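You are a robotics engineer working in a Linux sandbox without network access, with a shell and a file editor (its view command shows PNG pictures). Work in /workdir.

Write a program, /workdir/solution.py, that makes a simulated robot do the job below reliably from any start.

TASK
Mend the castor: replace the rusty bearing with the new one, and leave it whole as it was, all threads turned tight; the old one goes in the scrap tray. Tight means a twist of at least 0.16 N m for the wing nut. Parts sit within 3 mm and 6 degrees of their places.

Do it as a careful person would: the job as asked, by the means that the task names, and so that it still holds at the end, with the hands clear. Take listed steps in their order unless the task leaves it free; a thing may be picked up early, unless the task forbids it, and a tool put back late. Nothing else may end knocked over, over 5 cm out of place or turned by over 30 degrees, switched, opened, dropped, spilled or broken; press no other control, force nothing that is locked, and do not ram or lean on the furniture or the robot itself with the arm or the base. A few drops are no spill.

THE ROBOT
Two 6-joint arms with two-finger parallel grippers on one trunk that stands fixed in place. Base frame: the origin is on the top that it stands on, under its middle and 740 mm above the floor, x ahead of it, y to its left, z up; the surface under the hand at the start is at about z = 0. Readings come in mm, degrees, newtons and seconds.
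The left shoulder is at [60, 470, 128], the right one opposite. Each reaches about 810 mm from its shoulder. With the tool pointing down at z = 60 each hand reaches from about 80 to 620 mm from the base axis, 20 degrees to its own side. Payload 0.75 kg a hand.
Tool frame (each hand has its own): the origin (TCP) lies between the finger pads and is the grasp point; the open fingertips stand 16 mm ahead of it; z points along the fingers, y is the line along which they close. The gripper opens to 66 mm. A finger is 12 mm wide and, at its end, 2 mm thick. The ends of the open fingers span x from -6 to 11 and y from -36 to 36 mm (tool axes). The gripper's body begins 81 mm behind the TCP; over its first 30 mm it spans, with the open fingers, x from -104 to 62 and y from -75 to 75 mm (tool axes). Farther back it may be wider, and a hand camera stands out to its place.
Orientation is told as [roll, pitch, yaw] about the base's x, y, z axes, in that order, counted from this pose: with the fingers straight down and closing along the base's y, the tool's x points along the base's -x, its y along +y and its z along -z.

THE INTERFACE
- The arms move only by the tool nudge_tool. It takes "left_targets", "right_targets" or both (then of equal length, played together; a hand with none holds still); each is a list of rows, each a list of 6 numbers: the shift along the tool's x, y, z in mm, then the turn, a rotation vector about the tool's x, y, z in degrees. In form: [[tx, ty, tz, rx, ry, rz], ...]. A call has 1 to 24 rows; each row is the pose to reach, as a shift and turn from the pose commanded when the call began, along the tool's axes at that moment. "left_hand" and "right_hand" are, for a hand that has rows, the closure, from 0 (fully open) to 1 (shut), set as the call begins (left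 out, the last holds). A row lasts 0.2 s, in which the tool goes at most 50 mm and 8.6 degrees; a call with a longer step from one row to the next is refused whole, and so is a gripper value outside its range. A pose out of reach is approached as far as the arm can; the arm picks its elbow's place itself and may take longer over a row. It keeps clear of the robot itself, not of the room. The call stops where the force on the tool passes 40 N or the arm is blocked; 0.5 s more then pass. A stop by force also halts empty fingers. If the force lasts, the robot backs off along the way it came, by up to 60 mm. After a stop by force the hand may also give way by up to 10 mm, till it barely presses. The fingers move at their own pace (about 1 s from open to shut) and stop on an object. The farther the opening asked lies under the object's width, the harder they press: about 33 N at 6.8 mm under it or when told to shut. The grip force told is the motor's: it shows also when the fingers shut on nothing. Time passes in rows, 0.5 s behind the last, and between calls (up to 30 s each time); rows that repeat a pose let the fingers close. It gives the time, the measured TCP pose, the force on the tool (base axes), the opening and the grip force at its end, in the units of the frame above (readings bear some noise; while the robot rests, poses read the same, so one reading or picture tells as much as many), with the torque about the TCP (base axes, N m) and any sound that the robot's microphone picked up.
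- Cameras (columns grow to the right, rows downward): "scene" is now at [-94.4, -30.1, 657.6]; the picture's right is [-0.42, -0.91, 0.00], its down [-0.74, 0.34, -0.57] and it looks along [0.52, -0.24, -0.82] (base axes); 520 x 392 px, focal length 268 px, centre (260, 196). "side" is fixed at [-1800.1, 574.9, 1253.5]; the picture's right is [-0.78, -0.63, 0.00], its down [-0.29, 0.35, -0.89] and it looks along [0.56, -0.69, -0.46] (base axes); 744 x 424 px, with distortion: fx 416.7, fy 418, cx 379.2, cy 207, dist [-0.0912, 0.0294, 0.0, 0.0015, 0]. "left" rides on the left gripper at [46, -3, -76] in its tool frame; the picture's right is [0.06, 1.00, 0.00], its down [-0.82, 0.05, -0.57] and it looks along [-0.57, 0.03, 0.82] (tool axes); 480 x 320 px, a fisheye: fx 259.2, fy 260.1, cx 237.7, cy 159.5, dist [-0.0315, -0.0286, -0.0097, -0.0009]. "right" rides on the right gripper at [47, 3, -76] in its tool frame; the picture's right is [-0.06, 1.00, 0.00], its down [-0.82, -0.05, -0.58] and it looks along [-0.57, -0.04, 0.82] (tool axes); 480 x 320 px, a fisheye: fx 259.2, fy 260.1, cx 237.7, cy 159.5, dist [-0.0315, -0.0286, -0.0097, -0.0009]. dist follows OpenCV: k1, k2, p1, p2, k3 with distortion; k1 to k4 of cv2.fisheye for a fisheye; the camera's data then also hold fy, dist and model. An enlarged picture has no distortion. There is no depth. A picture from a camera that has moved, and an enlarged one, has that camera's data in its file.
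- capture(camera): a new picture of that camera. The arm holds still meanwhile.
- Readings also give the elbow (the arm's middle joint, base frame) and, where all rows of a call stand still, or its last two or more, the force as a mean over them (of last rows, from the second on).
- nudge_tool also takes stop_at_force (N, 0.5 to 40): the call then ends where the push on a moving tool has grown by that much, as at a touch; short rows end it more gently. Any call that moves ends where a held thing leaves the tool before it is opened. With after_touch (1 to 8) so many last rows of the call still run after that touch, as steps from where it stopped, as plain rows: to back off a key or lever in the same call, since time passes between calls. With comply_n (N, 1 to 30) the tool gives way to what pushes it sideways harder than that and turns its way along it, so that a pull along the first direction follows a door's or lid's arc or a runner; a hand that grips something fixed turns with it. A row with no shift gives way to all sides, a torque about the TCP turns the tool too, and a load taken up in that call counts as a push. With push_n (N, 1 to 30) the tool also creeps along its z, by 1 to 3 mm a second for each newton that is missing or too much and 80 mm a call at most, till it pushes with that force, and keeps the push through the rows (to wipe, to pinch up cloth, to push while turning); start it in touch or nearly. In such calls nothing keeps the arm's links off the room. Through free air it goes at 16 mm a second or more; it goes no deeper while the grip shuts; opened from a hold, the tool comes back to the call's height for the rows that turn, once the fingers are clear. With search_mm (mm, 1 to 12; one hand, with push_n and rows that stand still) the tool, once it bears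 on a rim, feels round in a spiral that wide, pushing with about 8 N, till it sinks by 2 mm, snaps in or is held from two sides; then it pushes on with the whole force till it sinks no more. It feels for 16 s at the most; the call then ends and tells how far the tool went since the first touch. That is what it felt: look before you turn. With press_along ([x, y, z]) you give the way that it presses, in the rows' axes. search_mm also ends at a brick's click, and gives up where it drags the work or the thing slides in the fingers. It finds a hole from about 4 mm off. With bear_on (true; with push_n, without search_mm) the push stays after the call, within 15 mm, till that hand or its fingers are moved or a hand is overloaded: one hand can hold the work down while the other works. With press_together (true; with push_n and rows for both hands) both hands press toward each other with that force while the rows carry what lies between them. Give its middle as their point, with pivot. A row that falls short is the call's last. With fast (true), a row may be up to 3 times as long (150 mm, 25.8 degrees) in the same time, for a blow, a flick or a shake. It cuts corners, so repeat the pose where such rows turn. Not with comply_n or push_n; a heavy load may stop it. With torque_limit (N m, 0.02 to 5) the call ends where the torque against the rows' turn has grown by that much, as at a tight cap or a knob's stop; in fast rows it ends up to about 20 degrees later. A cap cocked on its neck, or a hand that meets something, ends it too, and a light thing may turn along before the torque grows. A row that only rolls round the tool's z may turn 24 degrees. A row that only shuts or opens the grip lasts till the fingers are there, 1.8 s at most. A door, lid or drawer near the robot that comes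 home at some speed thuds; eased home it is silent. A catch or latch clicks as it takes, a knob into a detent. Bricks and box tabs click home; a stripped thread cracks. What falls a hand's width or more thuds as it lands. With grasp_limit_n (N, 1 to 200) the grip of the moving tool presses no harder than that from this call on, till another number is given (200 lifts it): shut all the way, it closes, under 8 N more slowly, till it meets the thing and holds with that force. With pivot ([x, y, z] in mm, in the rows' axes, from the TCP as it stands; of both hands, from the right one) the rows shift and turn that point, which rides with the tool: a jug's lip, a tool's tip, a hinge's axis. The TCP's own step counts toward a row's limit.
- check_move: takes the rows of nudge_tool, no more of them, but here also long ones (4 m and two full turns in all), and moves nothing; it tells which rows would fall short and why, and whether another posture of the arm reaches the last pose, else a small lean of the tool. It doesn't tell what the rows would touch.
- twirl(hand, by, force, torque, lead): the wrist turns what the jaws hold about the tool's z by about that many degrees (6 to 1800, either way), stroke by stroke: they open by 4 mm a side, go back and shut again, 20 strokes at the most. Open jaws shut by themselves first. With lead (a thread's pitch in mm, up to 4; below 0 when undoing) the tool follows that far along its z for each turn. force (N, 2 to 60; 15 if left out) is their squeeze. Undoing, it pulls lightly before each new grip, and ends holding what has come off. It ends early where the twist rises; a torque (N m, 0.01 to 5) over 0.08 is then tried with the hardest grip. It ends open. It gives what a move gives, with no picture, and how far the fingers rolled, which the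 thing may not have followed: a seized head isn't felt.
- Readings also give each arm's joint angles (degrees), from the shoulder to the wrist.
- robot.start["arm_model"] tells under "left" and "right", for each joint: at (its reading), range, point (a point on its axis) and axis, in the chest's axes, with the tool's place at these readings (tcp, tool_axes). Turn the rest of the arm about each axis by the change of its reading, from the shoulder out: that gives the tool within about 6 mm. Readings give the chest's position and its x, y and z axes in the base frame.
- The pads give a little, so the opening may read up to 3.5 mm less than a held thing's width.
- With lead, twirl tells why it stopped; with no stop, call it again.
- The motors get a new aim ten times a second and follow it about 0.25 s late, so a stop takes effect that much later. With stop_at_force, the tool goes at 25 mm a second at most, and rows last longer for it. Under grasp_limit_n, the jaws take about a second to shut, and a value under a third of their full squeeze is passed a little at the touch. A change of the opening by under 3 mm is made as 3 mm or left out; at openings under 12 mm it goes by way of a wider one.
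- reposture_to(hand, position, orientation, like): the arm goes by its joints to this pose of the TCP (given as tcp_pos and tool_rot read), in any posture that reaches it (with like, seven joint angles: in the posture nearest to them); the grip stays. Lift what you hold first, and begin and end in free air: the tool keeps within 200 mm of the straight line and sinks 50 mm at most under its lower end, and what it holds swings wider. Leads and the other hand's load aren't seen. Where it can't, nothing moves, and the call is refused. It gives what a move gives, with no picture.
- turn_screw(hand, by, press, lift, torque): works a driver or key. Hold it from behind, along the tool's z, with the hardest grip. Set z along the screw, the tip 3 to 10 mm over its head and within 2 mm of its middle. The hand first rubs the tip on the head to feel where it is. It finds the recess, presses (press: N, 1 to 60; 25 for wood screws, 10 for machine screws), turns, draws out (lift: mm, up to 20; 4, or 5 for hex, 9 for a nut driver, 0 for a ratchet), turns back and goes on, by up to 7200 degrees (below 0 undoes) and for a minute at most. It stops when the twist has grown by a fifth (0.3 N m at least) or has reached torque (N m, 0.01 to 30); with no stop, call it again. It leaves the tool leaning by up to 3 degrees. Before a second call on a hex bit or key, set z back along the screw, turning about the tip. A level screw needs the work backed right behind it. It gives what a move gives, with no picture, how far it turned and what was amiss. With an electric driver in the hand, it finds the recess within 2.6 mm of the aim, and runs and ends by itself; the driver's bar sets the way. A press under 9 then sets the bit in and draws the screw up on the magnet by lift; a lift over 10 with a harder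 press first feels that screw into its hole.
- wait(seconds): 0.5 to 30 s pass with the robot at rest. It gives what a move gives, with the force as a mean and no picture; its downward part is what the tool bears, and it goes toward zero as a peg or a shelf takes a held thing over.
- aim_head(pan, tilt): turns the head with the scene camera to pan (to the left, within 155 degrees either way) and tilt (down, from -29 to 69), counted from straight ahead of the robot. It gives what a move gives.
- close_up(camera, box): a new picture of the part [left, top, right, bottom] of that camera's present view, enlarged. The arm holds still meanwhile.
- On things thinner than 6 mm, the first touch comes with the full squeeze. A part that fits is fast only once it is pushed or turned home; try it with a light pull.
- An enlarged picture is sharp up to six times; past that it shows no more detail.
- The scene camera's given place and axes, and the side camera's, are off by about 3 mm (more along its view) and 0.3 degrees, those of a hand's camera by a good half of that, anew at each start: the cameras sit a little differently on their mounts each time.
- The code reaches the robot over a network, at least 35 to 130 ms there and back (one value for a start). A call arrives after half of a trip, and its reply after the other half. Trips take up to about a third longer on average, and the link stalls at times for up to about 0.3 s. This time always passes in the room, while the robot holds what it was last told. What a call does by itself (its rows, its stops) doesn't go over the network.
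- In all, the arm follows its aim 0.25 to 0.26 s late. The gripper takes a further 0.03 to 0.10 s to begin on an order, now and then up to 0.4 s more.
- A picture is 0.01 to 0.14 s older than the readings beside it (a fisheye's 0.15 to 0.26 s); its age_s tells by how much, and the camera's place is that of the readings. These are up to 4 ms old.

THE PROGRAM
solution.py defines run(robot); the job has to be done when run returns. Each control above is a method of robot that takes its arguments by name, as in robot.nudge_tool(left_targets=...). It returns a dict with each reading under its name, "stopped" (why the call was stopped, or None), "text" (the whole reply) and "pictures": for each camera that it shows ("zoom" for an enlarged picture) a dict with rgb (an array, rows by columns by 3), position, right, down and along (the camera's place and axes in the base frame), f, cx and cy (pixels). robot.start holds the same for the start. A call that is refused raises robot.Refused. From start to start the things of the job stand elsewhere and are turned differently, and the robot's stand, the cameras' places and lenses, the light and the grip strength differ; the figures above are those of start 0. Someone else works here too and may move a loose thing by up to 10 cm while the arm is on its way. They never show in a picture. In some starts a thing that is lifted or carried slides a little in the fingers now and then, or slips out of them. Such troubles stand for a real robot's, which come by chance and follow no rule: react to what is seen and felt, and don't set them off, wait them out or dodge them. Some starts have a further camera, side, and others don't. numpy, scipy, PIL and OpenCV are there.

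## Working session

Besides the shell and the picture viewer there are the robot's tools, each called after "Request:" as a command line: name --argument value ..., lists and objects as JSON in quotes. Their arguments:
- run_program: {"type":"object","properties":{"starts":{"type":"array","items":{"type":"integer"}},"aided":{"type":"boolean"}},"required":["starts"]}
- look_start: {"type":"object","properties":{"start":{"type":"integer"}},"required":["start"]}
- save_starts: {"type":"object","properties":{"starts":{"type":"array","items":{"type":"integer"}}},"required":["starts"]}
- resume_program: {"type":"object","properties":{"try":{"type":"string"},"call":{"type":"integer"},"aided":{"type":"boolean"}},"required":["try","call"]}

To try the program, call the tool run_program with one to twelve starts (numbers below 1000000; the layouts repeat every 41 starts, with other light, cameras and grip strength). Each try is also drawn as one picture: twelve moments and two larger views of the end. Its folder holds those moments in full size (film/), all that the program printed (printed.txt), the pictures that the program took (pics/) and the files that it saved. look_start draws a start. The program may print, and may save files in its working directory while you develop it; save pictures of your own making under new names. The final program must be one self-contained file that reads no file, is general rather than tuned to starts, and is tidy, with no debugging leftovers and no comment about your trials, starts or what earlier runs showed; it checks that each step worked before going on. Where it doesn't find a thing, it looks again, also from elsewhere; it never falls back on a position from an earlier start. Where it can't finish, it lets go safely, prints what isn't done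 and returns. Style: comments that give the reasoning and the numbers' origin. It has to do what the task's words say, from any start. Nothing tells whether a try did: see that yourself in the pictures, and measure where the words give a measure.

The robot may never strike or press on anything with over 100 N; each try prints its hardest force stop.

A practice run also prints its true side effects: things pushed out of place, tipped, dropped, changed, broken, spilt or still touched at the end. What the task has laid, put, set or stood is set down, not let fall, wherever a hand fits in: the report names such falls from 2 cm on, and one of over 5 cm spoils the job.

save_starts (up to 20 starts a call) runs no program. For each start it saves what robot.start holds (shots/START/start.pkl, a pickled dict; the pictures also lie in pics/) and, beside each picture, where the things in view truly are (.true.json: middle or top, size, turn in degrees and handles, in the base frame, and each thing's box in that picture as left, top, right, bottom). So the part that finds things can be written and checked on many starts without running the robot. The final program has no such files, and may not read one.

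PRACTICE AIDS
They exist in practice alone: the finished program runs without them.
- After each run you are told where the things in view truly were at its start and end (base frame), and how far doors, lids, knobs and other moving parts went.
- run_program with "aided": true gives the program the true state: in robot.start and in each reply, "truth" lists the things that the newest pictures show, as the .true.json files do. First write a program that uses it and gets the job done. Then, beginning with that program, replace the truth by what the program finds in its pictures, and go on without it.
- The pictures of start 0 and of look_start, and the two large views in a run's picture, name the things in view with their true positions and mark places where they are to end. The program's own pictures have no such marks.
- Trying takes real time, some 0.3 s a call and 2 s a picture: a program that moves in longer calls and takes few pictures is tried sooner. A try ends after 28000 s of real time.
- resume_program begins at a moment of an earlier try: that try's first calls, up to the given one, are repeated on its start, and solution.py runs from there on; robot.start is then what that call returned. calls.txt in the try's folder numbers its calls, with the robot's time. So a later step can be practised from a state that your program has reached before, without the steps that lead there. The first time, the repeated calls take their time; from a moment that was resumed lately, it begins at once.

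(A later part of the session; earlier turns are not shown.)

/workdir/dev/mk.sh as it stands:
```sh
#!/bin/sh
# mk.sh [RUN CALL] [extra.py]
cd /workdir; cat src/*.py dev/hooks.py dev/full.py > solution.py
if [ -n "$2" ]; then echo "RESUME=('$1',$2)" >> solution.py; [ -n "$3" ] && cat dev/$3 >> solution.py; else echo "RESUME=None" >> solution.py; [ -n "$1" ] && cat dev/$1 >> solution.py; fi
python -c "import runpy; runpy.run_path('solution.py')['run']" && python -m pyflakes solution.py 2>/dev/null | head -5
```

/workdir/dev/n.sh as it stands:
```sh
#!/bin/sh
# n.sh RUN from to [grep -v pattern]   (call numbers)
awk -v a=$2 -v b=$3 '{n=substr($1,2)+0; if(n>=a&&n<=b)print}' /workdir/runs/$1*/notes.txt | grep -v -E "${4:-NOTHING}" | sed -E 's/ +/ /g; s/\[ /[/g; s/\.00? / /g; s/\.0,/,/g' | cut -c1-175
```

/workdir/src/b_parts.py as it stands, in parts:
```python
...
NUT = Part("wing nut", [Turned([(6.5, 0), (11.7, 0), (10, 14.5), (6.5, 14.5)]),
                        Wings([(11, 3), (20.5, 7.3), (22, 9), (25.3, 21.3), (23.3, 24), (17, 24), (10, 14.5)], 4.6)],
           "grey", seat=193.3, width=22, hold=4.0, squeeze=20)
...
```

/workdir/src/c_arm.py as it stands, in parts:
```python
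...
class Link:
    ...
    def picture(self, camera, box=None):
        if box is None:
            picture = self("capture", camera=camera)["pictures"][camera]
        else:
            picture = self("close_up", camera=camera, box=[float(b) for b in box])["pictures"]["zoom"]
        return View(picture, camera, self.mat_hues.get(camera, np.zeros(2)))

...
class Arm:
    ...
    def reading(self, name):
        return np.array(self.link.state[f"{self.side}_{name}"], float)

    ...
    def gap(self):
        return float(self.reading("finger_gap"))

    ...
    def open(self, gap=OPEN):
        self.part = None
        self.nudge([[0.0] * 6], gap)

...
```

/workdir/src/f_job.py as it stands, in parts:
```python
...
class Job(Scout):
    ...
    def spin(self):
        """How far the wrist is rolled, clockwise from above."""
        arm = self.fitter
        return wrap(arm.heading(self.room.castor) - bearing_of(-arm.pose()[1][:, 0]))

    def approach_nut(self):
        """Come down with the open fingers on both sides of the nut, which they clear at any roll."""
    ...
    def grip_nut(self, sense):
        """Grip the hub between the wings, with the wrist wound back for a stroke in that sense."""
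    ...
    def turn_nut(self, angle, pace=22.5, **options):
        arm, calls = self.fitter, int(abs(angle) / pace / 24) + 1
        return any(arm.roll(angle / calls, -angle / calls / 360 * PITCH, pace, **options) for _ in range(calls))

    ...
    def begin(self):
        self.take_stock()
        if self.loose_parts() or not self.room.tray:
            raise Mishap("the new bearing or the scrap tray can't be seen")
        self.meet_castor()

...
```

View /tmp/a.png

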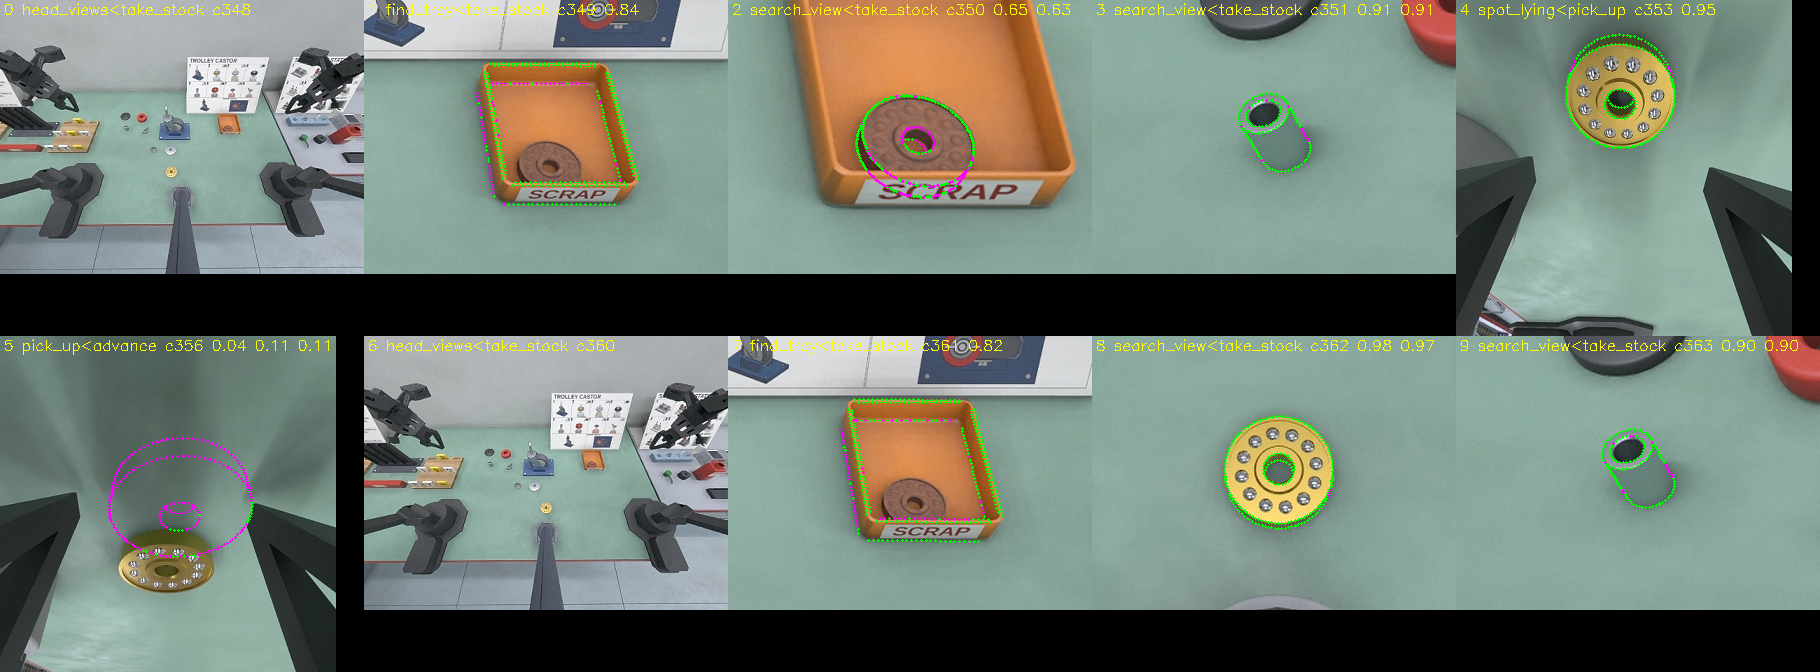

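```bash
cd /workdir; sed -n '320,348p' runs/044*/calls.txt | cut -c1-150; ls runs/044*/ runs/044*/film; dev/n.sh 044 385 426 'colour|trim|identify|shift' | cut -c1-165
```

```text
320 497.4 s nudge_tool
321 498.6 s nudge_tool
322 499.8 s nudge_tool
323 501.5 s nudge_tool
324 503.2 s nudge_tool
325 507.1 s nudge_tool
326 508.1 s nudge_tool
327 512.1 s nudge_tool
328 513.2 s aim_head
329 513.2 s capture
330 513.4 s close_up
331 513.7 s close_up
332 514.0 s close_up
333 518.7 s nudge_tool
334 518.8 s close_up
335 520.8 s nudge_tool
336 522.2 s nudge_tool
337 522.3 s close_up
338 523.5 s nudge_tool
339 524.7 s nudge_tool
340 525.9 s nudge_tool
341 527.1 s nudge_tool
342 528.6 s nudge_tool
343 530.4 s nudge_tool
344 532.8 s nudge_tool
345 534.4 s nudge_tool
346 539.0 s nudge_tool
347 540.1 s aim_head
348 540.1 s capture
runs/044_start13/:
calls.txt
ck.pkl
film
film.png
log.pkl
notes.txt
pics
printed.txt
solution.py

runs/044_start13/film:
00_413s.png
01_458s.png
02_512s.png
03_540s.png
04_558s.png
05_620s.png
06_691s.png
07_768s.png
08_851s.png
09_896s.png
10_996s.png
11_1084s.png
[385] fit 13 check_load<sight new bearing q 0.88 moved [-0. 0.4 -0. -0. -0.1 0. ] p [349.2 72.2 217. ] tilt 0.5 TRUE [350, 71, 222.0] 217 136 1
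[385] fit 13 sight<poise Turned q 0.75 moved [-1.3 1.4 -0.4 0.1 0.2 -0. ] p [348.1 73. -0.4] tilt 0.3
[386] l line<thread_on 6 tip [351.8 68.3 211.3] F [5. -3. 10.] Tz -0.08 gap 50.20 j7 2 
[387] fit 14 check_load<sight new bearing q 0.84 moved [0. -0.3 0.4 -0.1 0. 0. ] p [351. 69.5 208.1] tilt 0.9 TRUE [350, 69, 212.0] 207 136 0
[387] fit 14 sight<thread_on Turned q 0.76 moved [1. -1.3 0. 0.2 0. -0. ] p [351.1 70.4 0. ] tilt 0.2
[388] l press<force_along 14 tip [350.6 69.8 211.1] F [4. -4. 10.] Tz -0.07 gap 50.20 j7 2 4
[389] l press<force_along 14 tip [351.4 68.7 209.8] F [4. -2. 14.] Tz -0.12 gap 49.70 j7 2 10
[390] l press<force_along 14 tip [351.6 68.3 207.4] F [0. 2. 20.] Tz -0.08 gap 49.40 j7 2 16
[391] l press<force_along 14 tip [351.6 68.4 207.1] F [-0. 3. 20.] Tz -0.07 gap 49.40 j7 2 16
[392] l press<put_on 6 tip [351.5 68.4 207. ] F [-3. 6. 7.] Tz -0.03 gap 49.40 j7 2 3
[393] l open<let_go 1 tip [349.1 69.5 195.9] F [1. -0. 3.] Tz 0.06 gap 65.60 j7 2 
[394] l line<let_go 7 tip [347.4 71.6 222.8] F [0. -1. -6.] Tz 0.12 gap 65.60 j7 2 
[395] fit 15 sight<gauge Turned q 0.81 moved [0.5 -0.6 -0.2 0. 0. -0. ] p [350.5 70.8 -0.2] tilt 0.0
[395] fit 15 gauge<let_go new bearing q 0.94 moved [-0.2 -0.1 1. 0.8 -0.2 0. ] p [349.9 71.3 204.8] tilt 0.8 TRUE [350, 69, 209.0] 203 140 2
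[395] == STEP new bearing stem -> on the castor t 615 cpu 4
[396] l line<reach 9 tip [350.8 70.2 226.3] F [-12. 16. -10.] Tz 0.06 gap 65.60 j7 -1 
[398] fit 16 sight<gauge Turned q 0.88 moved [0.2 1.2 -0. -1.1 -1.1 -0. ] p [353.5 69.5 0. ] tilt 1.6
[398] fit 16 gauge<press_home new bearing q 0.84 moved [0.4 -0.5 -0.9 0.3 0.1 0. ] p [350.3 70.9 203.9] tilt 0.3 TRUE [350, 69, 209.0] 203 140 2
[400] l line<reach 2 tip [351.1 71.6 211.7] F [13. -16. 7.] Tz -0.13 gap 65.60 j7 1 
[401] l line<reach 3 tip [349.2 72.2 218.4] F [0. -1. -4.] Tz 0.03 gap 65.60 j7 1 
[402] l open<press_home 1 tip [349.2 71.4 219.4] F [1. -1. -4.] Tz 0.15 gap 33.50 j7 1 
[403] l press<force_along 14 tip [349.9 70.7 214. ] F [7. -10. 14.] Tz -0.16 gap 33.50 j7 1 8
[404] l press<force_along 14 tip [350.1 71. 210.2] F [5. -7. 19.] Tz -0.13 gap 33.50 j7 1 14
[405] l press<force_along 14 tip [350. 71.2 177.2] F [5. -6. 18.] Tz -0.13 gap 33.50 j7 2 20
[406] l press<force_along 14 tip [350.1 71.7 146.8] F [3. -2. 18.] Tz -0.11 gap 33.50 j7 2 20
[407] l press<force_along 6 tip [350.5 71.3 138.9] F [2. -3. 22.] Tz -0.09 gap 33.50 j7 2 20
[408] l press<force_along 6 tip [350.5 71.3 138.8] F [3. -3. 32.] Tz -0.16 gap 33.50 j7 2 26
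[409] l press<force_along 6 tip [350.5 71.2 138.9] F [2. -2. 34.] Tz -0.18 gap 33.50 j7 2 28
[410] l press<press_home 8 tip [350.5 71.1 138.7] F [-2. 6. 6.] Tz -0.01 gap 33.50 j7 2 2
[411] l open<let_go 1 tip [362.2 81.2 139.5] F [3. 4. 9.] Tz -0.04 gap 65.10 j7 2 
[412] l line<let_go 7 tip [346.5 75.4 156. ] F [-9. 12. -4.] Tz 0.10 gap 65.90 j7 2 
[413] fit 17 sight<gauge Turned q 0.89 moved [1.2 -0.2 0.4 0.4 0.4 -0. ] p [350.1 72.2 0.4] tilt 0.6
[413] fit 17 gauge<let_go new bearing q 0.86 moved [0.3 -0.7 -1.6 -0. -0.2 -0. ] p [350.4 70.6 128.2] tilt 0.2 TRUE [350, 69, 133.0] 128 141 0
[413] fit 17 sight<gauge Turned q 0.88 moved [0. -0. 0. -0.1 -0.1 -0. ] p [350.3 71. 0. ] tilt 0.1
[413] == STEP top race lying -> on the castor t 648 cpu 4
[414] l swing<travel 8 tip [290.7 145.9 161.5] F [7. -9. 3.] Tz -0.13 gap 65.90 j7 2 
[415] l swing<travel 9 tip [230.6 57.1 130.2] F [2. -4. 3.] Tz 0 gap 65.90 j7 2 
[416] l swing<travel 9 tip [231.6 57.3 63.1] F [-1. -2. 4.] Tz -0.12 gap 65.90 j7 3 
[417] fit 18 spot_lying<pick_up top race q 0.82 moved [-0.2 0.7 -0.5 -0.1 -0. 0. ] p [233.5 59.2 -0.5] tilt 0.1 TRUE [234, 58, 4.0] 0 -104 0
[418] l line<reach 7 tip [234.5 59.2 15.4] F [-0. -2. 4.] Tz -0.10 gap 65.90 j7 4 
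[419] fit 19 pick_up<advance top race q 0.90 moved [-0.8 0.3 1.1 -0. 0.2 0. ] p [232.8 58.8 1.1] tilt 0.2 TRUE [234, 58, 4.0] 0 -104 0
[422] l line<reach 3 tip [234.2 56.9 4. ] F [-0. -2. 4.] Tz 0.09 gap 65.90 j7 4 
[425] l take<pick_up 1 tip [234.2 59.1 2.7] F [-2. 2. 4.] Tz 0.09 gap 54.80 j7 4 
[426] l line<pick_up 7 tip [232.4 63.3 56.3] F [0. 0. -7.] Tz 0.10 gap 54.50 j7 3 
[426] == STEP top race held -> on the castor t 667 cpu 5
```

View /workdir/runs/044_start13/film.png

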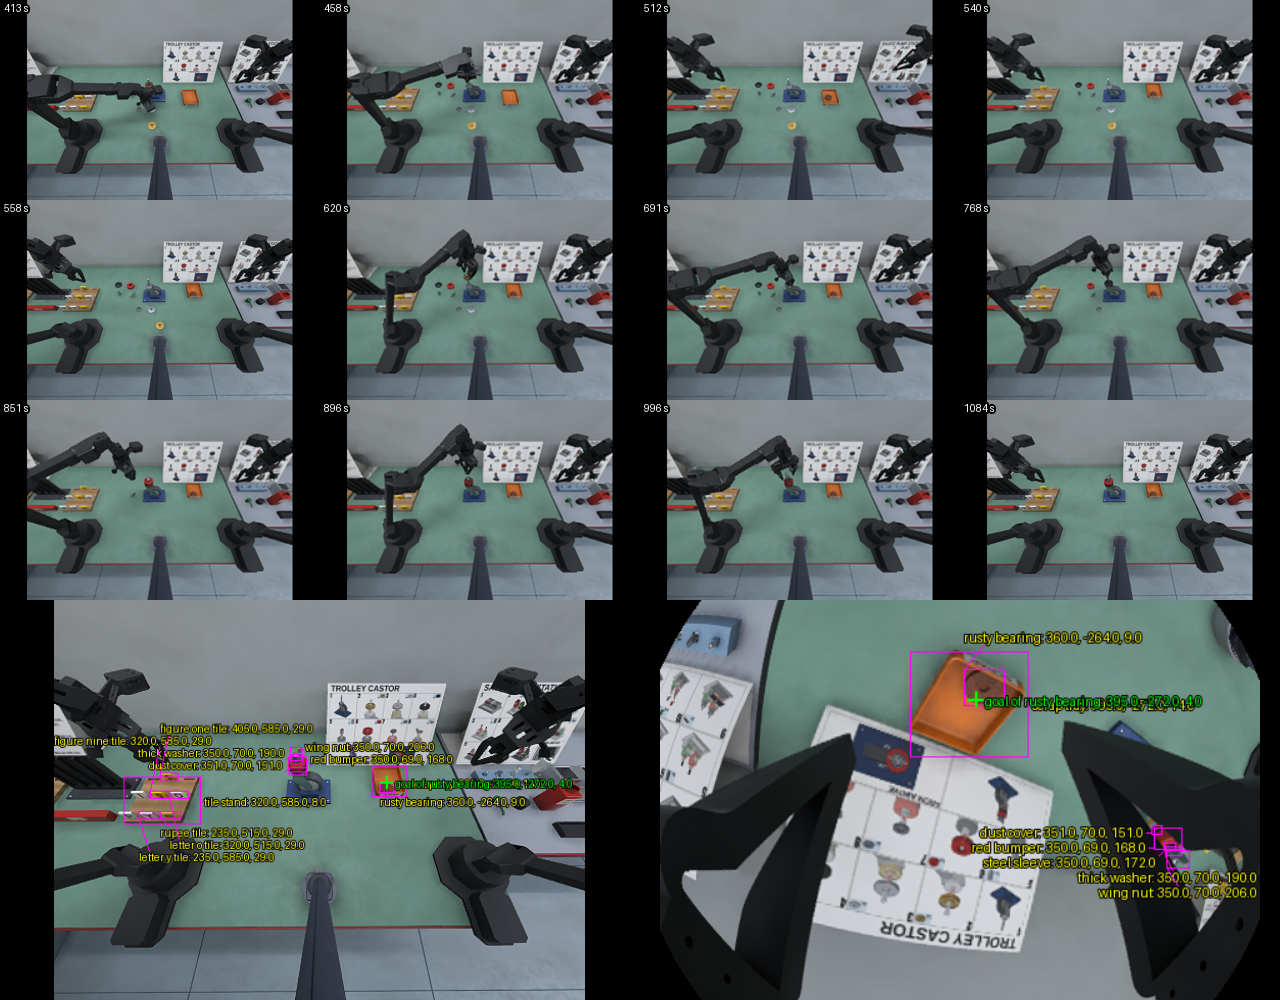

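```bash
cd /workdir; dev/n.sh 044 426 590 'colour|trim|identify|shift|check_load|swing|spot_lying|pick_up|fit.*sight' | cut -c1-150
```

```text
[426] == STEP top race held -> on the castor t 667 cpu 5
[430] l line<reach 5 tip [351.4 68.9 221.5] F [10. -12. 3.] Tz -0.09 gap 54.50 j7 0 
[433] l line<thread_on 6 tip [351.3 69.7 211.7] F [10. -12. 6.] Tz -0.12 gap 54.50 j7 2 
[435] l press<force_along 14 tip [348.8 72.1 178.3] F [6. -6. 3.] Tz -0.11 gap 53.70 j7 2 4
[436] l press<force_along 12 tip [349. 72.2 148.5] F [3. -2. 3.] Tz -0.11 gap 53.70 j7 2 4
[437] l press<force_along 6 tip [349. 72.1 140.1] F [2. -2. 7.] Tz -0.11 gap 53.70 j7 2 4
[438] l press<put_on 6 tip [349. 72.1 139.9] F [2. -1. 6.] Tz -0.12 gap 53.70 j7 2 3
[439] l open<let_go 1 tip [348. 72.2 137.8] F [2. -2. 4.] Tz -0.10 gap 65.60 j7 3 
[440] l line<let_go 7 tip [346.7 72. 158.8] F [-0. 0. -5.] Tz 0 gap 65.60 j7 3 
[441] fit 23 gauge<let_go top race q 0.94 moved [0.1 -0.1 -0.6 0.2 0.1 0. ] p [350.2 71.2 136.9] tilt 0.2 TRUE [350, 70, 141.0] 137 -97 0
[441] == STEP dust cover lying -> on the castor t 691 cpu 6
[445] l line<reach 6 tip [458.3 347. 18.6] F [-0. 1. 2.] Tz -0.09 gap 65.60 j7 4 
[449] l line<reach 4 tip [460.6 344.1 4.4] F [2. -0. 4.] Tz 0 gap 65.60 j7 5 
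[453] == STEP dust cover held -> on the castor t 708 cpu 6
[458] l line<reach 6 tip [351.3 70.7 221.4] F [8. -12. 5.] Tz -0.11 gap 56.40 j7 1 
[461] l line<thread_on 7 tip [349.9 73.3 204.5] F [8. -8. 2.] Tz -0.06 gap 56.40 j7 1 
[462] l press<force_along 14 tip [349.8 72.9 164.8] F [5. -7. 3.] Tz -0.07 gap 56.40 j7 2 4
[463] l press<force_along 6 tip [349.8 73. 150.2] F [2. -4. 3.] Tz -0.09 gap 56.40 j7 2 4
[464] l press<force_along 6 tip [350. 72.7 148.6] F [2. -1. 6.] Tz -0.07 gap 56.40 j7 2 4
[465] l press<put_on 6 tip [350. 72.7 148.6] F [2. -1. 6.] Tz -0.09 gap 56.40 j7 2 3
[466] l open<let_go 1 tip [349.9 73.2 147.8] F [1. -1. 4.] Tz -0.06 gap 65.90 j7 2 
[467] l line<let_go 7 tip [348.9 73.5 171. ] F [-4. 7. -5.] Tz 0.08 gap 65.90 j7 2 
[468] fit 28 gauge<let_go dust cover q 0.97 moved [0.8 0.1 -0.8 -0.2 -0.4 -0. ] p [350.9 71.4 145.8] tilt 0.5 TRUE [351, 70, 151.0] 145 -91 0
[468] == STEP steel sleeve lying -> on the castor t 733 cpu 7
[472] l line<reach 6 tip [368.1 317.3 36.8] F [2. 1. 4.] Tz -0.05 gap 65.90 j7 4 
[477] l line<reach 4 tip [372.4 312.5 15.6] F [1. 1. 4.] Tz -0.08 gap 65.90 j7 5 
[481] == STEP steel sleeve held -> on the castor t 752 cpu 7
[485] l line<reach 5 tip [345. 71.3 229.7] F [7. -12. 5.] Tz -0.12 gap 19.40 j7 1 
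[492] l line<thread_on 7 tip [346. 76.3 219.4] F [8. -14. 8.] Tz 0.08 gap 19.40 j7 1 
[494] l press<force_along 14 tip [346.9 76.2 189.6] F [8. -13. 5.] Tz -0.02 gap 19.40 j7 1 4
[495] l press<force_along 6 tip [346.9 76.4 172.5] F [8. -10. 4.] Tz -0.16 gap 19.40 j7 1 4
[496] l press<force_along 6 tip [346.7 76.5 166.6] F [6. -9. 8.] Tz -0.10 gap 19.40 j7 1 4
[497] l press<put_on 6 tip [346.7 76.5 166.6] F [6. -8. 8.] Tz -0.12 gap 19.40 j7 1 3
[498] l open<let_go 1 tip [346.1 79.6 161.4] F [3. -6. 4.] Tz 0.02 gap 65.90 j7 2 
[499] l line<let_go 7 tip [345.4 80.2 189. ] F [-3. 4. -5.] Tz 0.09 gap 65.90 j7 2 
[500] fit 35 gauge<let_go steel sleeve q 0.95 moved [-0.1 0.7 0.2 0.1 -0.1 0. ] p [350.1 72.1 157.2] tilt 0.1 TRUE [350, 71, 172.0] 157 -75 0
[500] == STEP red bumper lying -> on the castor t 780 cpu 8
[504] l line<reach 6 tip [440.7 238.7 29.4] F [2. -1. 4.] Tz -0.08 gap 65.90 j7 3 
[506] l line<reach 4 tip [441.2 240.5 8.1] F [2. -1. 4.] Tz -0.06 gap 65.90 j7 4 
[510] == STEP red bumper held -> on the castor t 795 cpu 9
[515] l line<reach 6 tip [350.6 72.7 222.8] F [10. -12. 4.] Tz -0.12 gap 55.90 j7 1 
[525] l line<thread_on 7 tip [349.2 73.2 211.9] F [9. -12. 4.] Tz -0.12 gap 55.90 j7 1 
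[526] l line<reach 4 tip [349. 73.9 199.6] F [8. -11. 3.] Tz -0.12 gap 55.90 j7 1 
[529] l line<thread_on 6 tip [348.4 71.8 186. ] F [0. -2. 4.] Tz 0.15 gap 55.90 j7 2 
[530] l press<force_along 6 tip [348.3 72.6 168.4] F [2. -2. 3.] Tz -0.06 gap 55.90 j7 2 4
[531] l press<force_along 6 tip [348.9 71.8 162.5] F [-0. 1. 8.] Tz -0.01 gap 55.90 j7 2 4
[532] l press<put_on 6 tip [348.9 71.8 162.5] F [0. 1. 7.] Tz -0.07 gap 55.90 j7 2 3
[533] l open<let_go 1 tip [348.9 72. 159.8] F [1. -2. 4.] Tz -0.04 gap 65.90 j7 2 
[534] l line<let_go 7 tip [347.3 72.2 186.6] F [-0. 0. -6.] Tz 0.12 gap 65.90 j7 2 
[535] fit 42 gauge<let_go red bumper q 0.93 moved [0.1 -1.4 -0.2 0.1 0. 0. ] p [350.2 70. 156.8] tilt 0.1 TRUE [350, 69, 168.0] 157 -94 0
[535] == STEP thick washer lying -> on the castor t 830 cpu 10
[539] l line<reach 7 tip [233.6 147.8 15.4] F [-0. -1. 4.] Tz 0.11 gap 65.90 j7 4 
[544] l line<reach 3 tip [236.3 147. 3. ] F [1. -2. 4.] Tz -0.02 gap 65.90 j7 4 
[548] == STEP thick washer held -> on the castor t 848 cpu 11
[552] l line<reach 5 tip [352.6 68.4 221. ] F [10. -12. 4.] Tz -0.14 gap 33.20 j7 1 
[557] l line<thread_on 7 tip [350.1 69.9 212.3] F [7. -11. 7.] Tz -0.04 gap 33.20 j7 1 
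[559] l press<force_along 6 tip [350.2 69.6 212.3] F [4. -7. 9.] Tz 0 gap 33.20 j7 1 4
[560] l press<force_along 6 tip [350.6 69.8 189.8] F [4. -6. 9.] Tz -0.09 gap 33.20 j7 1 10
[561] l press<put_on 6 tip [350.6 69.9 189.7] F [3. -6. 10.] Tz -0.09 gap 33.20 j7 1 3
[562] l open<let_go 1 tip [350.4 70. 189.7] F [-3. 2. -1.] Tz 0.02 gap 65.90 j7 1 
[563] l line<let_go 7 tip [350. 69.1 208.9] F [-7. 11. -6.] Tz 0.10 gap 65.90 j7 1 
[564] fit 48 gauge<let_go thick washer q 0.92 moved [0.5 -0.5 -0.1 0.1 0. 0. ] p [350.6 70.8 186.9] tilt 0.1 TRUE [350, 70, 190.0] 187 -90 0
[564] == STEP wing nut lying -> on the castor t 872 cpu 13
[568] l line<reach 6 tip [347. 211.3 30.5] F [2. 0. 3.] Tz -0.06 gap 65.90 j7 8 
[572] l line<reach 5 tip [348.3 209.3 3.6] F [1. -2. 4.] Tz -0.12 gap 65.90 j7 8 
[576] == STEP wing nut held -> on the castor t 890 cpu 13
[580] l line<reach 5 tip [348.8 76.5 218.1] F [12. -16. 7.] Tz -0.10 gap 20.50 j7 1 
[585] l line<thread_on 7 tip [345.6 77.5 209.2] F [10. -15. 6.] Tz -0.12 gap 20.50 j7 1 
[586] l press<put_on 5 tip [345.7 77.9 208.7] F [10. -13. 8.] Tz -0.13 gap 20.50 j7 1 3
[587] l open<let_go 1 tip [345.2 77.7 208.8] F [-1. 3. -1.] Tz 0.01 gap 65.90 j7 1 
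[588] fit 53 gauge<let_go wing nut q 0.70 moved [-0.2 -0. 0. -0. 0. 1.1] p [349.9 71.3 204.2] tilt 0 yaw 146 TRUE [350, 70, 216.0] 204 -34 0
[588] == STEP wing nut stem -> on the castor t 909 cpu 15
[589] l roll<grip_nut 1 tip [343.1 77.1 207. ] F [7. -9. 5.] Tz -0.12 gap 65.90 j7 20 
```

```bash
cd /workdir; dev/n.sh 044 588 690 'colour|trim|identify|shift|check_load|swing|spot_lying|pick_up|fit.*sight|open|roll<grip|roll<stroke|reach|take' | sed -E 's/moved \[[^]]*\]//' | cut -c1-150
```

```text
[588] fit 53 gauge<let_go wing nut q 0.70  p [349.9 71.3 204.2] tilt 0 yaw 146 TRUE [350, 70, 216.0] 204 -34 0
[588] == STEP wing nut stem -> on the castor t 909 cpu 15
[594] l roll<turn_nut 5 tip [350.8 72.1 208.6] F [-6. 6. -0.] Tz 0.20 gap 22.10 j7 -86 
[597] fit 54 gauge<stroke wing nut q 0.72  p [350. 71.2 203.8] tilt 0 yaw 41 TRUE [350, 70, 216.0] 204 -142 0
[597] fit 54 gauge<stroke wing nut q 0.50  p [350. 71.1 203.9] tilt 0 yaw 63 TRUE [350, 70, 216.0] 204 -142 0
[603] l roll<turn_nut 9 tip [354.1 72.9 209.1] F [6. -9. 6.] Tz 0.16 gap 22.10 j7 -86 
[606] fit 55 gauge<stroke wing nut q 0.72  p [350. 71.2 203. ] tilt 0 yaw -141 TRUE [350, 70, 215.0] 203 35 0
[606] fit 55 gauge<stroke wing nut q 0.53  p [349.9 71.1 203. ] tilt 0 yaw -119 TRUE [350, 70, 215.0] 203 35 0
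[609] l roll<turn_nut 9 tip [354.1 72.9 207.2] F [2. -4. -0.] Tz 0.14 gap 22.10 j7 -86 
[612] fit 56 gauge<stroke wing nut q 0.70  p [349.9 70.9 202.3] tilt 0 yaw 38 TRUE [350, 70, 214.0] 202 -146 0
[612] fit 56 gauge<stroke wing nut q 0.40  p [349.9 71.1 202.1] tilt 0 yaw 85 TRUE [350, 70, 214.0] 202 -146 0
[615] l roll<turn_nut 8 tip [352.9 73.5 206.9] F [2. -5. 2.] Tz 0.17 gap 22.10 j7 -86 
[618] fit 57 gauge<stroke wing nut q 0.72  p [350. 70.8 201.5] tilt 0 yaw -147 TRUE [350, 70, 213.0] 201 33 0
[618] fit 57 gauge<stroke wing nut q 0.40  p [349.9 71.1 201.4] tilt 0 yaw -105 TRUE [350, 70, 213.0] 201 33 0
[624] l roll<turn_nut 8 tip [353.1 73.3 204.7] F [6. -11. 8.] Tz 0.16 gap 22.40 j7 -86 
[627] fit 58 gauge<stroke wing nut q 0.70  p [350. 70.9 200.5] tilt 0 yaw 42 TRUE [350, 70, 212.0] 200 -141 0
[627] fit 58 gauge<stroke wing nut q 0.48  p [349.9 71. 200.5] tilt 0 yaw 64 TRUE [350, 70, 212.0] 200 -141 0
[632] l roll<turn_nut 9 tip [353.1 72.7 204. ] F [3. -3. -0.] Tz 0.19 gap 22.10 j7 -86 
[635] fit 59 gauge<stroke wing nut q 0.73  p [350. 71.1 199.4] tilt 0 yaw -142 TRUE [350, 70, 211.0] 199 35 0
[635] fit 59 gauge<stroke wing nut q 0.47  p [349.9 71.1 199.6] tilt 0 yaw -94 TRUE [350, 70, 211.0] 199 35 0
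[641] l roll<turn_nut 8 tip [353.2 72.4 203.2] F [-2. 2. -0.] Tz 0.17 gap 22.10 j7 -86 
[644] fit 60 gauge<stroke wing nut q 0.74  p [350.1 71. 198.6] tilt 0 yaw 35 TRUE [350, 70, 210.0] 198 -145 0
[644] fit 60 gauge<stroke wing nut q 0.39  p [350. 71.1 198.6] tilt 0 yaw 83 TRUE [350, 70, 210.0] 198 -145 0
[647] l roll<turn_nut 8 tip [353.7 72.8 202.2] F [4. -6. 4.] Tz 0.18 gap 22.10 j7 -86 
[650] fit 61 gauge<stroke wing nut q 0.67  p [350.1 71. 197.7] tilt 0 yaw -137 TRUE [350, 70, 210.0] 198 38 0
[650] fit 61 gauge<stroke wing nut q 0.50  p [350. 71.2 197.6] tilt 0 yaw -115 TRUE [350, 70, 210.0] 198 38 0
[656] l roll<turn_nut 9 tip [353.6 73.9 200.6] F [-2. 3. 0.] Tz 0.17 gap 22.10 j7 -86 
[659] fit 62 gauge<stroke wing nut q 0.66  p [350. 71.1 196.9] tilt 0 yaw 37 TRUE [350, 70, 209.0] 197 -147 0
[659] fit 62 gauge<stroke wing nut q 0.42  p [350. 71.1 196.9] tilt 0 yaw 87 TRUE [350, 70, 209.0] 197 -147 0
[662] l roll<turn_nut 8 tip [353.3 73.4 200.1] F [7. -10. 10.] Tz 0.17 gap 22.10 j7 -86 
[665] fit 63 gauge<stroke wing nut q 0.68  p [350. 71. 196.1] tilt 0 yaw -143 TRUE [350, 70, 208.0] 196 33 0
[665] fit 63 gauge<stroke wing nut q 0.39  p [350. 71. 196.] tilt 0 yaw -102 TRUE [350, 70, 208.0] 196 33 0
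[669] l roll<turn_nut 8 tip [353.6 72.4 199.7] F [6. -8. 6.] Tz 0.15 gap 22.10 j7 -86 
[672] fit 64 gauge<stroke wing nut q 0.71  p [350.1 70.8 195.1] tilt 0 yaw 36 TRUE [350, 70, 207.0] 195 -148 0
[672] fit 64 gauge<stroke wing nut q 0.40  p [350.1 70.9 195.1] tilt 0 yaw 77 TRUE [350, 70, 207.0] 195 -148 0
[675] l roll<turn_nut 8 tip [354. 72.9 198. ] F [8. -11. 10.] Tz 0.20 gap 22.10 j7 -86 
[678] fit 65 gauge<stroke wing nut q 0.64  p [350. 70.9 194.4] tilt 0 yaw -144 TRUE [350, 70, 206.0] 194 35 0
[678] fit 65 gauge<stroke wing nut q 0.35  p [350. 70.9 194.4] tilt 0 yaw -103 TRUE [350, 70, 206.0] 194 35 0
[678] fit 65 gauge<stroke wing nut q 0.64  p [350. 70.9 194.4] tilt 0 yaw -144 TRUE [350, 70, 206.0] 194 35 0
[678] fit 65 gauge<stroke wing nut q 0.35  p [350. 70.9 194.4] tilt 0 yaw -103 TRUE [350, 70, 206.0] 194 35 0
[678] fit 65 gauge<stroke wing nut q 0.37  p [350. 70.9 194.4] tilt 0 yaw -77 TRUE [350, 70, 206.0] 194 35 0
[678] fit 65 gauge<stroke wing nut q 0.37  p [350. 70.9 194.4] tilt 0 yaw -49 TRUE [350, 70, 206.0] 194 35 0
[678] fit 65 gauge<stroke wing nut q 0.37  p [350. 70.9 194.4] tilt 0 yaw -21 TRUE [350, 70, 206.0] 194 35 0
[678] fit 65 gauge<stroke wing nut q 0.43  p [350.1 70.9 194.3] tilt 0 yaw 19 TRUE [350, 70, 206.0] 194 35 0
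[678] fit 65 gauge<stroke wing nut q 0.65  p [350.2 71. 194.1] tilt 0 yaw -144 TRUE [350, 70, 206.0] 194 35 0
[678] fit 65 gauge<stroke wing nut q 0.34  p [350.1 71.1 194.1] tilt 0 yaw -102 TRUE [350, 70, 206.0] 194 35 0
[678] fit 65 gauge<stroke wing nut q 0.35  p [350.1 71.1 194.1] tilt 0 yaw -79 TRUE [350, 70, 206.0] 194 35 0
[678] fit 65 gauge<stroke wing nut q 0.38  p [350.2 71.1 194.1] tilt 0 yaw -49 TRUE [350, 70, 206.0] 194 35 0
[678] fit 65 gauge<stroke wing nut q 0.36  p [350.2 71.1 194.1] tilt 0 yaw -20 TRUE [350, 70, 206.0] 194 35 0
[678] fit 65 gauge<stroke wing nut q 0.65  p [350.2 71. 194.1] tilt 0 yaw 35 TRUE [350, 70, 206.0] 194 35 0
[678] fit 65 gauge<stroke wing nut q 0.65  p [350. 70.9 194.6] tilt 0 yaw -144 TRUE [350, 70, 206.0] 194 35 0
[678] fit 65 gauge<stroke wing nut q 0.37  p [349.9 71. 194.6] tilt 0 yaw -103 TRUE [350, 70, 206.0] 194 35 0
[678] fit 65 gauge<stroke wing nut q 0.37  p [349.9 70.9 194.7] tilt 0 yaw -79 TRUE [350, 70, 206.0] 194 35 0
[678] fit 65 gauge<stroke wing nut q 0.38  p [349.9 70.9 194.7] tilt 0 yaw -50 TRUE [350, 70, 206.0] 194 35 0
[678] fit 65 gauge<stroke wing nut q 0.38  p [349.9 70.9 194.7] tilt 0 yaw -20 TRUE [350, 70, 206.0] 194 35 0
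[678] fit 65 gauge<stroke wing nut q 0.40  p [349.9 70.9 194.7] tilt 0 yaw 19 TRUE [350, 70, 206.0] 194 35 0
[678] fit 65 gauge<stroke wing nut q 0.37  p [350.3 71. 200.9] tilt 0 yaw -144 TRUE [350, 70, 206.0] 194 35 0
[678] fit 65 gauge<stroke wing nut q 0.13  p [350.1 71.3 201.4] tilt 0 yaw -108 TRUE [350, 70, 206.0] 194 35 0
[678] fit 65 gauge<stroke wing nut q 0.11  p [350.1 71.2 201.1] tilt 0 yaw -80 TRUE [350, 70, 206.0] 194 35 0
[678] fit 65 gauge<stroke wing nut q 0.11  p [350.1 71.3 201.3] tilt 0 yaw -51 TRUE [350, 70, 206.0] 194 35 0
[678] fit 65 gauge<stroke wing nut q 0.13  p [350.2 71.3 201.2] tilt 0 yaw -15 TRUE [350, 70, 206.0] 194 35 0
[678] fit 65 gauge<stroke wing nut q 0.35  p [350.3 71. 200.9] tilt 0 yaw 36 TRUE [350, 70, 206.0] 194 35 0
[678] fit 65 gauge<stroke wing nut q 0.18  p [350.1 71. 204.6] tilt 0 yaw -143 TRUE [350, 70, 206.0] 194 35 0
[678] fit 65 gauge<stroke wing nut q 0.05  p [350.1 71.4 205.2] tilt 0 yaw -112 TRUE [350, 70, 206.0] 194 35 0
[678] fit 65 gauge<stroke wing nut q 0.03  p [350.1 71.3 205.2] tilt 0 yaw -81 TRUE [350, 70, 206.0] 194 35 0
[678] fit 65 gauge<stroke wing nut q 0.04  p [350.1 71.4 205.2] tilt 0 yaw -51 TRUE [350, 70, 206.0] 194 35 0
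[678] fit 65 gauge<stroke wing nut q 0.04  p [350. 71.4 205.1] tilt 0 yaw -17 TRUE [350, 70, 206.0] 194 35 0
[678] fit 65 gauge<stroke wing nut q 0.12  p [350.1 71.4 205.2] tilt 0 yaw 35 TRUE [350, 70, 206.0] 194 35 0
[682] l roll<turn_nut 17 tip [348.4 71.3 198.4] F [-3. 2. -1.] Tz 0.19 gap 21.90 j7 32 
[683] l roll<turn_nut 17 tip [349.2 73.6 198.5] F [-8. 9. -1.] Tz 0.63 gap 23.20 j7 -26 
[684] STOP stopped in row 4 (left hand): the torque grew by the amount asked; the commanded pose is now the measured one
[684] l roll<turn_nut 17 tip [349.2 72.7 198.7] F [7. -10. 7.] Tz 0.81 gap 24.30 j7 -29 
[687] fit 66 gauge<stroke wing nut q 0.42  p [350.1 70.9 194.3] tilt 0 yaw 98 TRUE [350, 70, 206.0] 194 -37 0
[687] fit 66 gauge<stroke wing nut q 0.60  p [349.8 71. 194.2] tilt 0 yaw 146 TRUE [350, 70, 206.0] 194 -37 0
[687] fit 66 gauge<stroke wing nut q 0.42  p [350.1 70.9 194.3] tilt 0 yaw 98 TRUE [350, 70, 206.0] 194 -37 0
[687] fit 66 gauge<stroke wing nut q 0.73  p [350.1 70.9 194.5] tilt 0 yaw 147 TRUE [350, 70, 206.0] 194 -37 0
[687] fit 66 gauge<stroke wing nut q 0.65  p [350. 71. 194.] tilt 0 yaw 147 TRUE [350, 70, 206.0] 194 -37 0
[687] fit 66 gauge<stroke wing nut q 0.41  p [349.9 71. 194. ] tilt 0 yaw 169 TRUE [350, 70, 206.0] 194 -37 0
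[687] fit 66 gauge<stroke wing nut q 0.37  p [349.9 71. 194.1] tilt 0 yaw -144 TRUE [350, 70, 206.0] 194 -37 0
[687] fit 66 gauge<stroke wing nut q 0.35  p [349.9 71. 194.1] tilt 0 yaw -102 TRUE [350, 70, 206.0] 194 -37 0
[687] fit 66 gauge<stroke wing nut q 0.33  p [350.1 71.2 193.7] tilt 0 yaw 96 TRUE [350, 70, 206.0] 194 -37 0
[687] fit 66 gauge<stroke wing nut q 0.67  p [350.1 71.3 193.6] tilt 0 yaw 146 TRUE [350, 70, 206.0] 194 -37 0
[687] fit 66 gauge<stroke wing nut q 0.65  p [350.1 71.2 193.7] tilt 0 yaw 147 TRUE [350, 70, 206.0] 194 -37 0
[687] fit 66 gauge<stroke wing nut q 0.44  p [350.1 71.2 193.7] tilt 0 yaw 168 TRUE [350, 70, 206.0] 194 -37 0
[687] fit 66 gauge<stroke wing nut q 0.36  p [350.1 71.1 193.8] tilt 0 yaw -141 TRUE [350, 70, 206.0] 194 -37 0
[687] fit 66 gauge<stroke wing nut q 0.28  p [350.1 71.2 193.6] tilt 0 yaw -114 TRUE [350, 70, 206.0] 194 -37 0
[687] fit 66 gauge<stroke wing nut q 0.37  p [349.8 71.1 194.2] tilt 0 yaw 96 TRUE [350, 70, 206.0] 194 -37 0
[687] fit 66 gauge<stroke wing nut q 0.61  p [349.7 71. 195.3] tilt 0 yaw 147 TRUE [350, 70, 206.0] 194 -37 0
[687] fit 66 gauge<stroke wing nut q 0.61  p [349.7 71. 195.3] tilt 0 yaw 147 TRUE [350, 70, 206.0] 194 -37 0
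[687] fit 66 gauge<stroke wing nut q 0.37  p [349.8 71. 194.3] tilt 0 yaw 180 TRUE [350, 70, 206.0] 194 -37 0
[687] fit 66 gauge<stroke wing nut q 0.33  p [349.7 71. 194.4] tilt 0 yaw -153 TRUE [350, 70, 206.0] 194 -37 0
[687] fit 66 gauge<stroke wing nut q 0.38  p [349.9 71.1 194.6] tilt 0 yaw -115 TRUE [350, 70, 206.0] 194 -37 0
[687] fit 66 gauge<stroke wing nut q 0.13  p [350.1 71.3 200.9] tilt 0 yaw 83 TRUE [350, 70, 206.0] 194 -37 0
[687] fit 66 gauge<stroke wing nut q 0.20  p [350.1 71.2 201.1] tilt 0 yaw 135 TRUE [350, 70, 206.0] 194 -37 0
[687] fit 66 gauge<stroke wing nut q 0.21  p [350.1 71.3 201.1] tilt 0 yaw 159 TRUE [350, 70, 206.0] 194 -37 0
[687] fit 66 gauge<stroke wing nut q 0.21  p [350.2 71.2 201. ] tilt 0 yaw 174 TRUE [350, 70, 206.0] 194 -37 0
[687] fit 66 gauge<stroke wing nut q 0.17  p [350.1 71.2 201. ] tilt 0 yaw -140 TRUE [350, 70, 206.0] 194 -37 0
[687] fit 66 gauge<stroke wing nut q 0.14  p [350.1 71.3 201. ] tilt 0 yaw -108 TRUE [350, 70, 206.0] 194 -37 0
[687] fit 66 gauge<stroke wing nut q 0.08  p [350.2 71.5 206.5] tilt 0 yaw 119 TRUE [350, 70, 206.0] 194 -37 0
[687] fit 66 gauge<stroke wing nut q 0.09  p [350.2 71.6 206.5] tilt 0 yaw 138 TRUE [350, 70, 206.0] 194 -37 0
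[687] fit 66 gauge<stroke wing nut q 0.12  p [349.9 71.5 205.6] tilt 0 yaw 167 TRUE [350, 70, 206.0] 194 -37 0
[687] fit 66 gauge<stroke wing nut q 0.12  p [350. 71.4 205.7] tilt 0 yaw 168 TRUE [350, 70, 206.0] 194 -37 0
[687] fit 66 gauge<stroke wing nut q 0.04  p [350.1 71.3 205.4] tilt 0 yaw -144 TRUE [350, 70, 206.0] 194 -37 0
[687] fit 66 gauge<stroke wing nut q 0.07  p [350.1 71.4 205.8] tilt 0 yaw -112 TRUE [350, 70, 206.0] 194 -37 0
[688] l roll<withdraw 4 tip [347.5 71.9 200.1] F [-6. 8. -4.] Tz 0.14 gap 65.90 j7 3 
[689] l line<withdraw 6 tip [349.6 71.4 241.6] F [7. -14. 6.] Tz 0.11 gap 65.90 j7 0 
```

```bash
cd /workdir/dev; cat > x3.py <<'E'

def tru(J):
    a=J.fitter; J.link.picture(a.side,a.NEAR); return TRUTH['wing nut']['yaw']
def tz(a): return float(a.reading('ft_torque')[2])
def main(J):
    J.begin(); a=J.fitter; J.approach_nut(); print('yaw0',tru(J))
    sp=J.grip_nut(-1); out=[]
    for i in range(9):
        J.turn_nut(-10,5); out.append('%.0f/%.2f/%.1f/%d'%(J.spin()-sp,tz(a),a.gap(),tru(J)))
    print('undo',*out); out=[]; sp=J.spin()
    J.turn_nut(-10,5); a.open(); J.room.wings=tru(J)
    for squeeze,lim in ((20,0.1),(20,0.2),(200,0.1),(200,0.2)):
        NUT.squeeze=squeeze; sp=J.grip_nut(1); y0=tru(J)
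        st=J.turn_nut(120,5,torque_limit=lim); print('limit',squeeze,lim,bool(st),'turned %.0f'%(J.spin()-sp),'Tz',tz(a),'gap',a.gap(),'yaw',y0,tru(J))
        a.open(); J.room.wings=tru(J); sp=J.grip_nut(-1); out=[]
        for i in range(9):
            J.turn_nut(-10,5); out.append('%.0f/%.2f/%.1f/%d'%(J.spin()-sp,tz(a),a.gap(),tru(J)))
        print('  undo',*out); a.open(); J.room.wings=tru(J)
    sp=J.grip_nut(1); out=[]
    for i in range(20):
        J.turn_nut(10,5); out.append('%.0f/%.2f/%.1f/%d'%(J.spin()-sp,tz(a),a.gap(),tru(J)))
        if J.spin()>95: break
    print('do',*out); a.open(); J.room.wings=tru(J);  sp=J.grip_nut(1); out=[]
    for i in range(14):
        J.turn_nut(8,4); out.append('%.0f/%.2f/%.1f/%d'%(J.spin()-sp,tz(a),a.gap(),tru(J)))
        if J.spin()>95: break
    print('do',*out); a.open(); print([n for n in NOTES if 'SOUND' in n])
E
./mk.sh x3.py
```

```text
(no output)
```

Request:
run_program --starts '[0]' --aided true

```text
start 0: the program ran to its end; ended at 82 s after 77 calls; force stops 0; side effects: castor washer is still touched; castor nut is still touched; picture: runs/045_start0/film.png
truly, at the start (base frame, mm): new bearing middle [234.0, -193.0, 5.0], turned 34.0 degrees; top race middle [300.0, -30.0, 141.0], turned -90.0 degrees; dust cover middle [300.0, -30.0, 151.0], turned -90.0 degrees; steel sleeve middle [300.0, -30.0, 172.0], turned -90.0 degrees; red bumper middle [300.0, -30.0, 168.0], turned -90.0 degrees; thick washer middle [300.0, -30.0, 190.0], turned -90.0 degrees; wing nut middle [300.0, -30.0, 206.0], turned -90.0 degrees; rusty bearing middle [300.0, -30.0, 133.0], turned -90.0 degrees; castor scrap top [280.0, -330.0, 4.0], turned -90.0 degrees; figure nine tile middle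 [270.0, 485.0, 29.0], turned -90.0 degrees; figure one tile middle [355.0, 485.0, 29.0], turned -90.0 degrees; letter o tile middle [270.0, 415.0, 29.0], turned -90.0 degrees; letter i tile middle [270.0, 555.0, 29.0], turned -90.0 degrees; letter y tile middle [185.0, 485.0, 29.0], turned -90.0 degrees; tile stand middle [270.0, 485.0, 8.0], turned -90.0 degrees; rupee tile middle [185.0, 415.0, 29.0], turned -90.0 degrees
truly, at the end (base frame, mm): new bearing middle [234.0, -193.0, 5.0], turned 34.0 degrees; top race middle [300.0, -30.0, 141.0], turned -90.0 degrees; dust cover middle [300.0, -30.0, 151.0], turned -90.0 degrees; red bumper middle [300.0, -30.0, 168.0], turned -90.0 degrees; thick washer middle [300.0, -31.0, 190.0], turned -118.0 degrees; wing nut middle [300.0, -30.0, 206.0], turned -8.0 degrees; rusty bearing middle [300.0, -30.0, 133.0], turned -90.0 degrees; castor scrap top [280.0, -330.0, 4.0], turned -90.0 degrees; letter o tile middle [270.0, 415.0, 29.0], turned -90.0 degrees; rupee tile middle [185.0, 415.0, 29.0], turned -90.0 degrees; figure nine tile middle [270.0, 485.0, 29.0], turned -90.0 degrees; letter y tile middle [185.0, 485.0, 29.0], turned -90.0 degrees; tile stand middle [270.0, 485.0, 8.0], turned -90.0 degrees; figure one tile middle [355.0, 485.0, 29.0], turned -90.0 degrees; letter i tile middle [270.0, 555.0, 29.0], turned -90.0 degrees; letter p tile middle [185.0, 555.0, 29.0], turned -90.0 degrees
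yaw0 -90.0
undo -10/-0.20/22.0/-90 -20/-0.12/20.9/-90 -30/-0.44/20.9/-85 -40/-0.41/20.9/-76 -50/-0.22/20.9/-65 -60/-0.16/20.9/-55 -70/-0.18/20.9/-45 -80/-0.14/20.9/-34 -90/-0.19/20.9/-24
   [48] stopped: stopped in row 6 (right hand): the torque grew by the amount asked; the commanded pose is now the measured one
limit 20 0.1 True turned 85 Tz -0.24 gap 20.5 yaw -14.0 -75.0
  undo -10/-0.15/22.0/-75 -21/-0.11/20.9/-75 -30/-0.21/20.9/-69 -41/-0.13/20.9/-59 -51/-0.13/20.9/-49 -60/-0.13/20.9/-39 -71/-0.14/20.9/-28 -81/-0.17/20.9/-18 -91/-0.20/20.9/-8
Traceback (most recent call last):
  File "solution.py", line 1819, in run
    main(J)
    ~~~~^^^
  File "solution.py", line 1837, in main
    NUT.squeeze=squeeze; sp=J.grip_nut(1); y0=tru(J)
                            ~~~~~~~~~~^^^
  File "solution.py", line 1579, in grip_nut
    arm.take(NUT, room.castor + room.stack[NUT], rot(z=room.wings))
    ~~~~~~~~^^^^^^^^^^^^^^^^^^^^^^^^^^^^^^^^^^^^^^^^^^^^^^^^^^^^^^^
  File "solution.py", line 730, in take
    raise Mishap(f"the fingers are {self.gap():.0f} mm apart on the {part.name}")
<run_path>.Mishap: the fingers are 34 mm apart on the wing nut
left [('wing nut', 'aside')] calls 77 pics 32 real 117 cpu 6
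```

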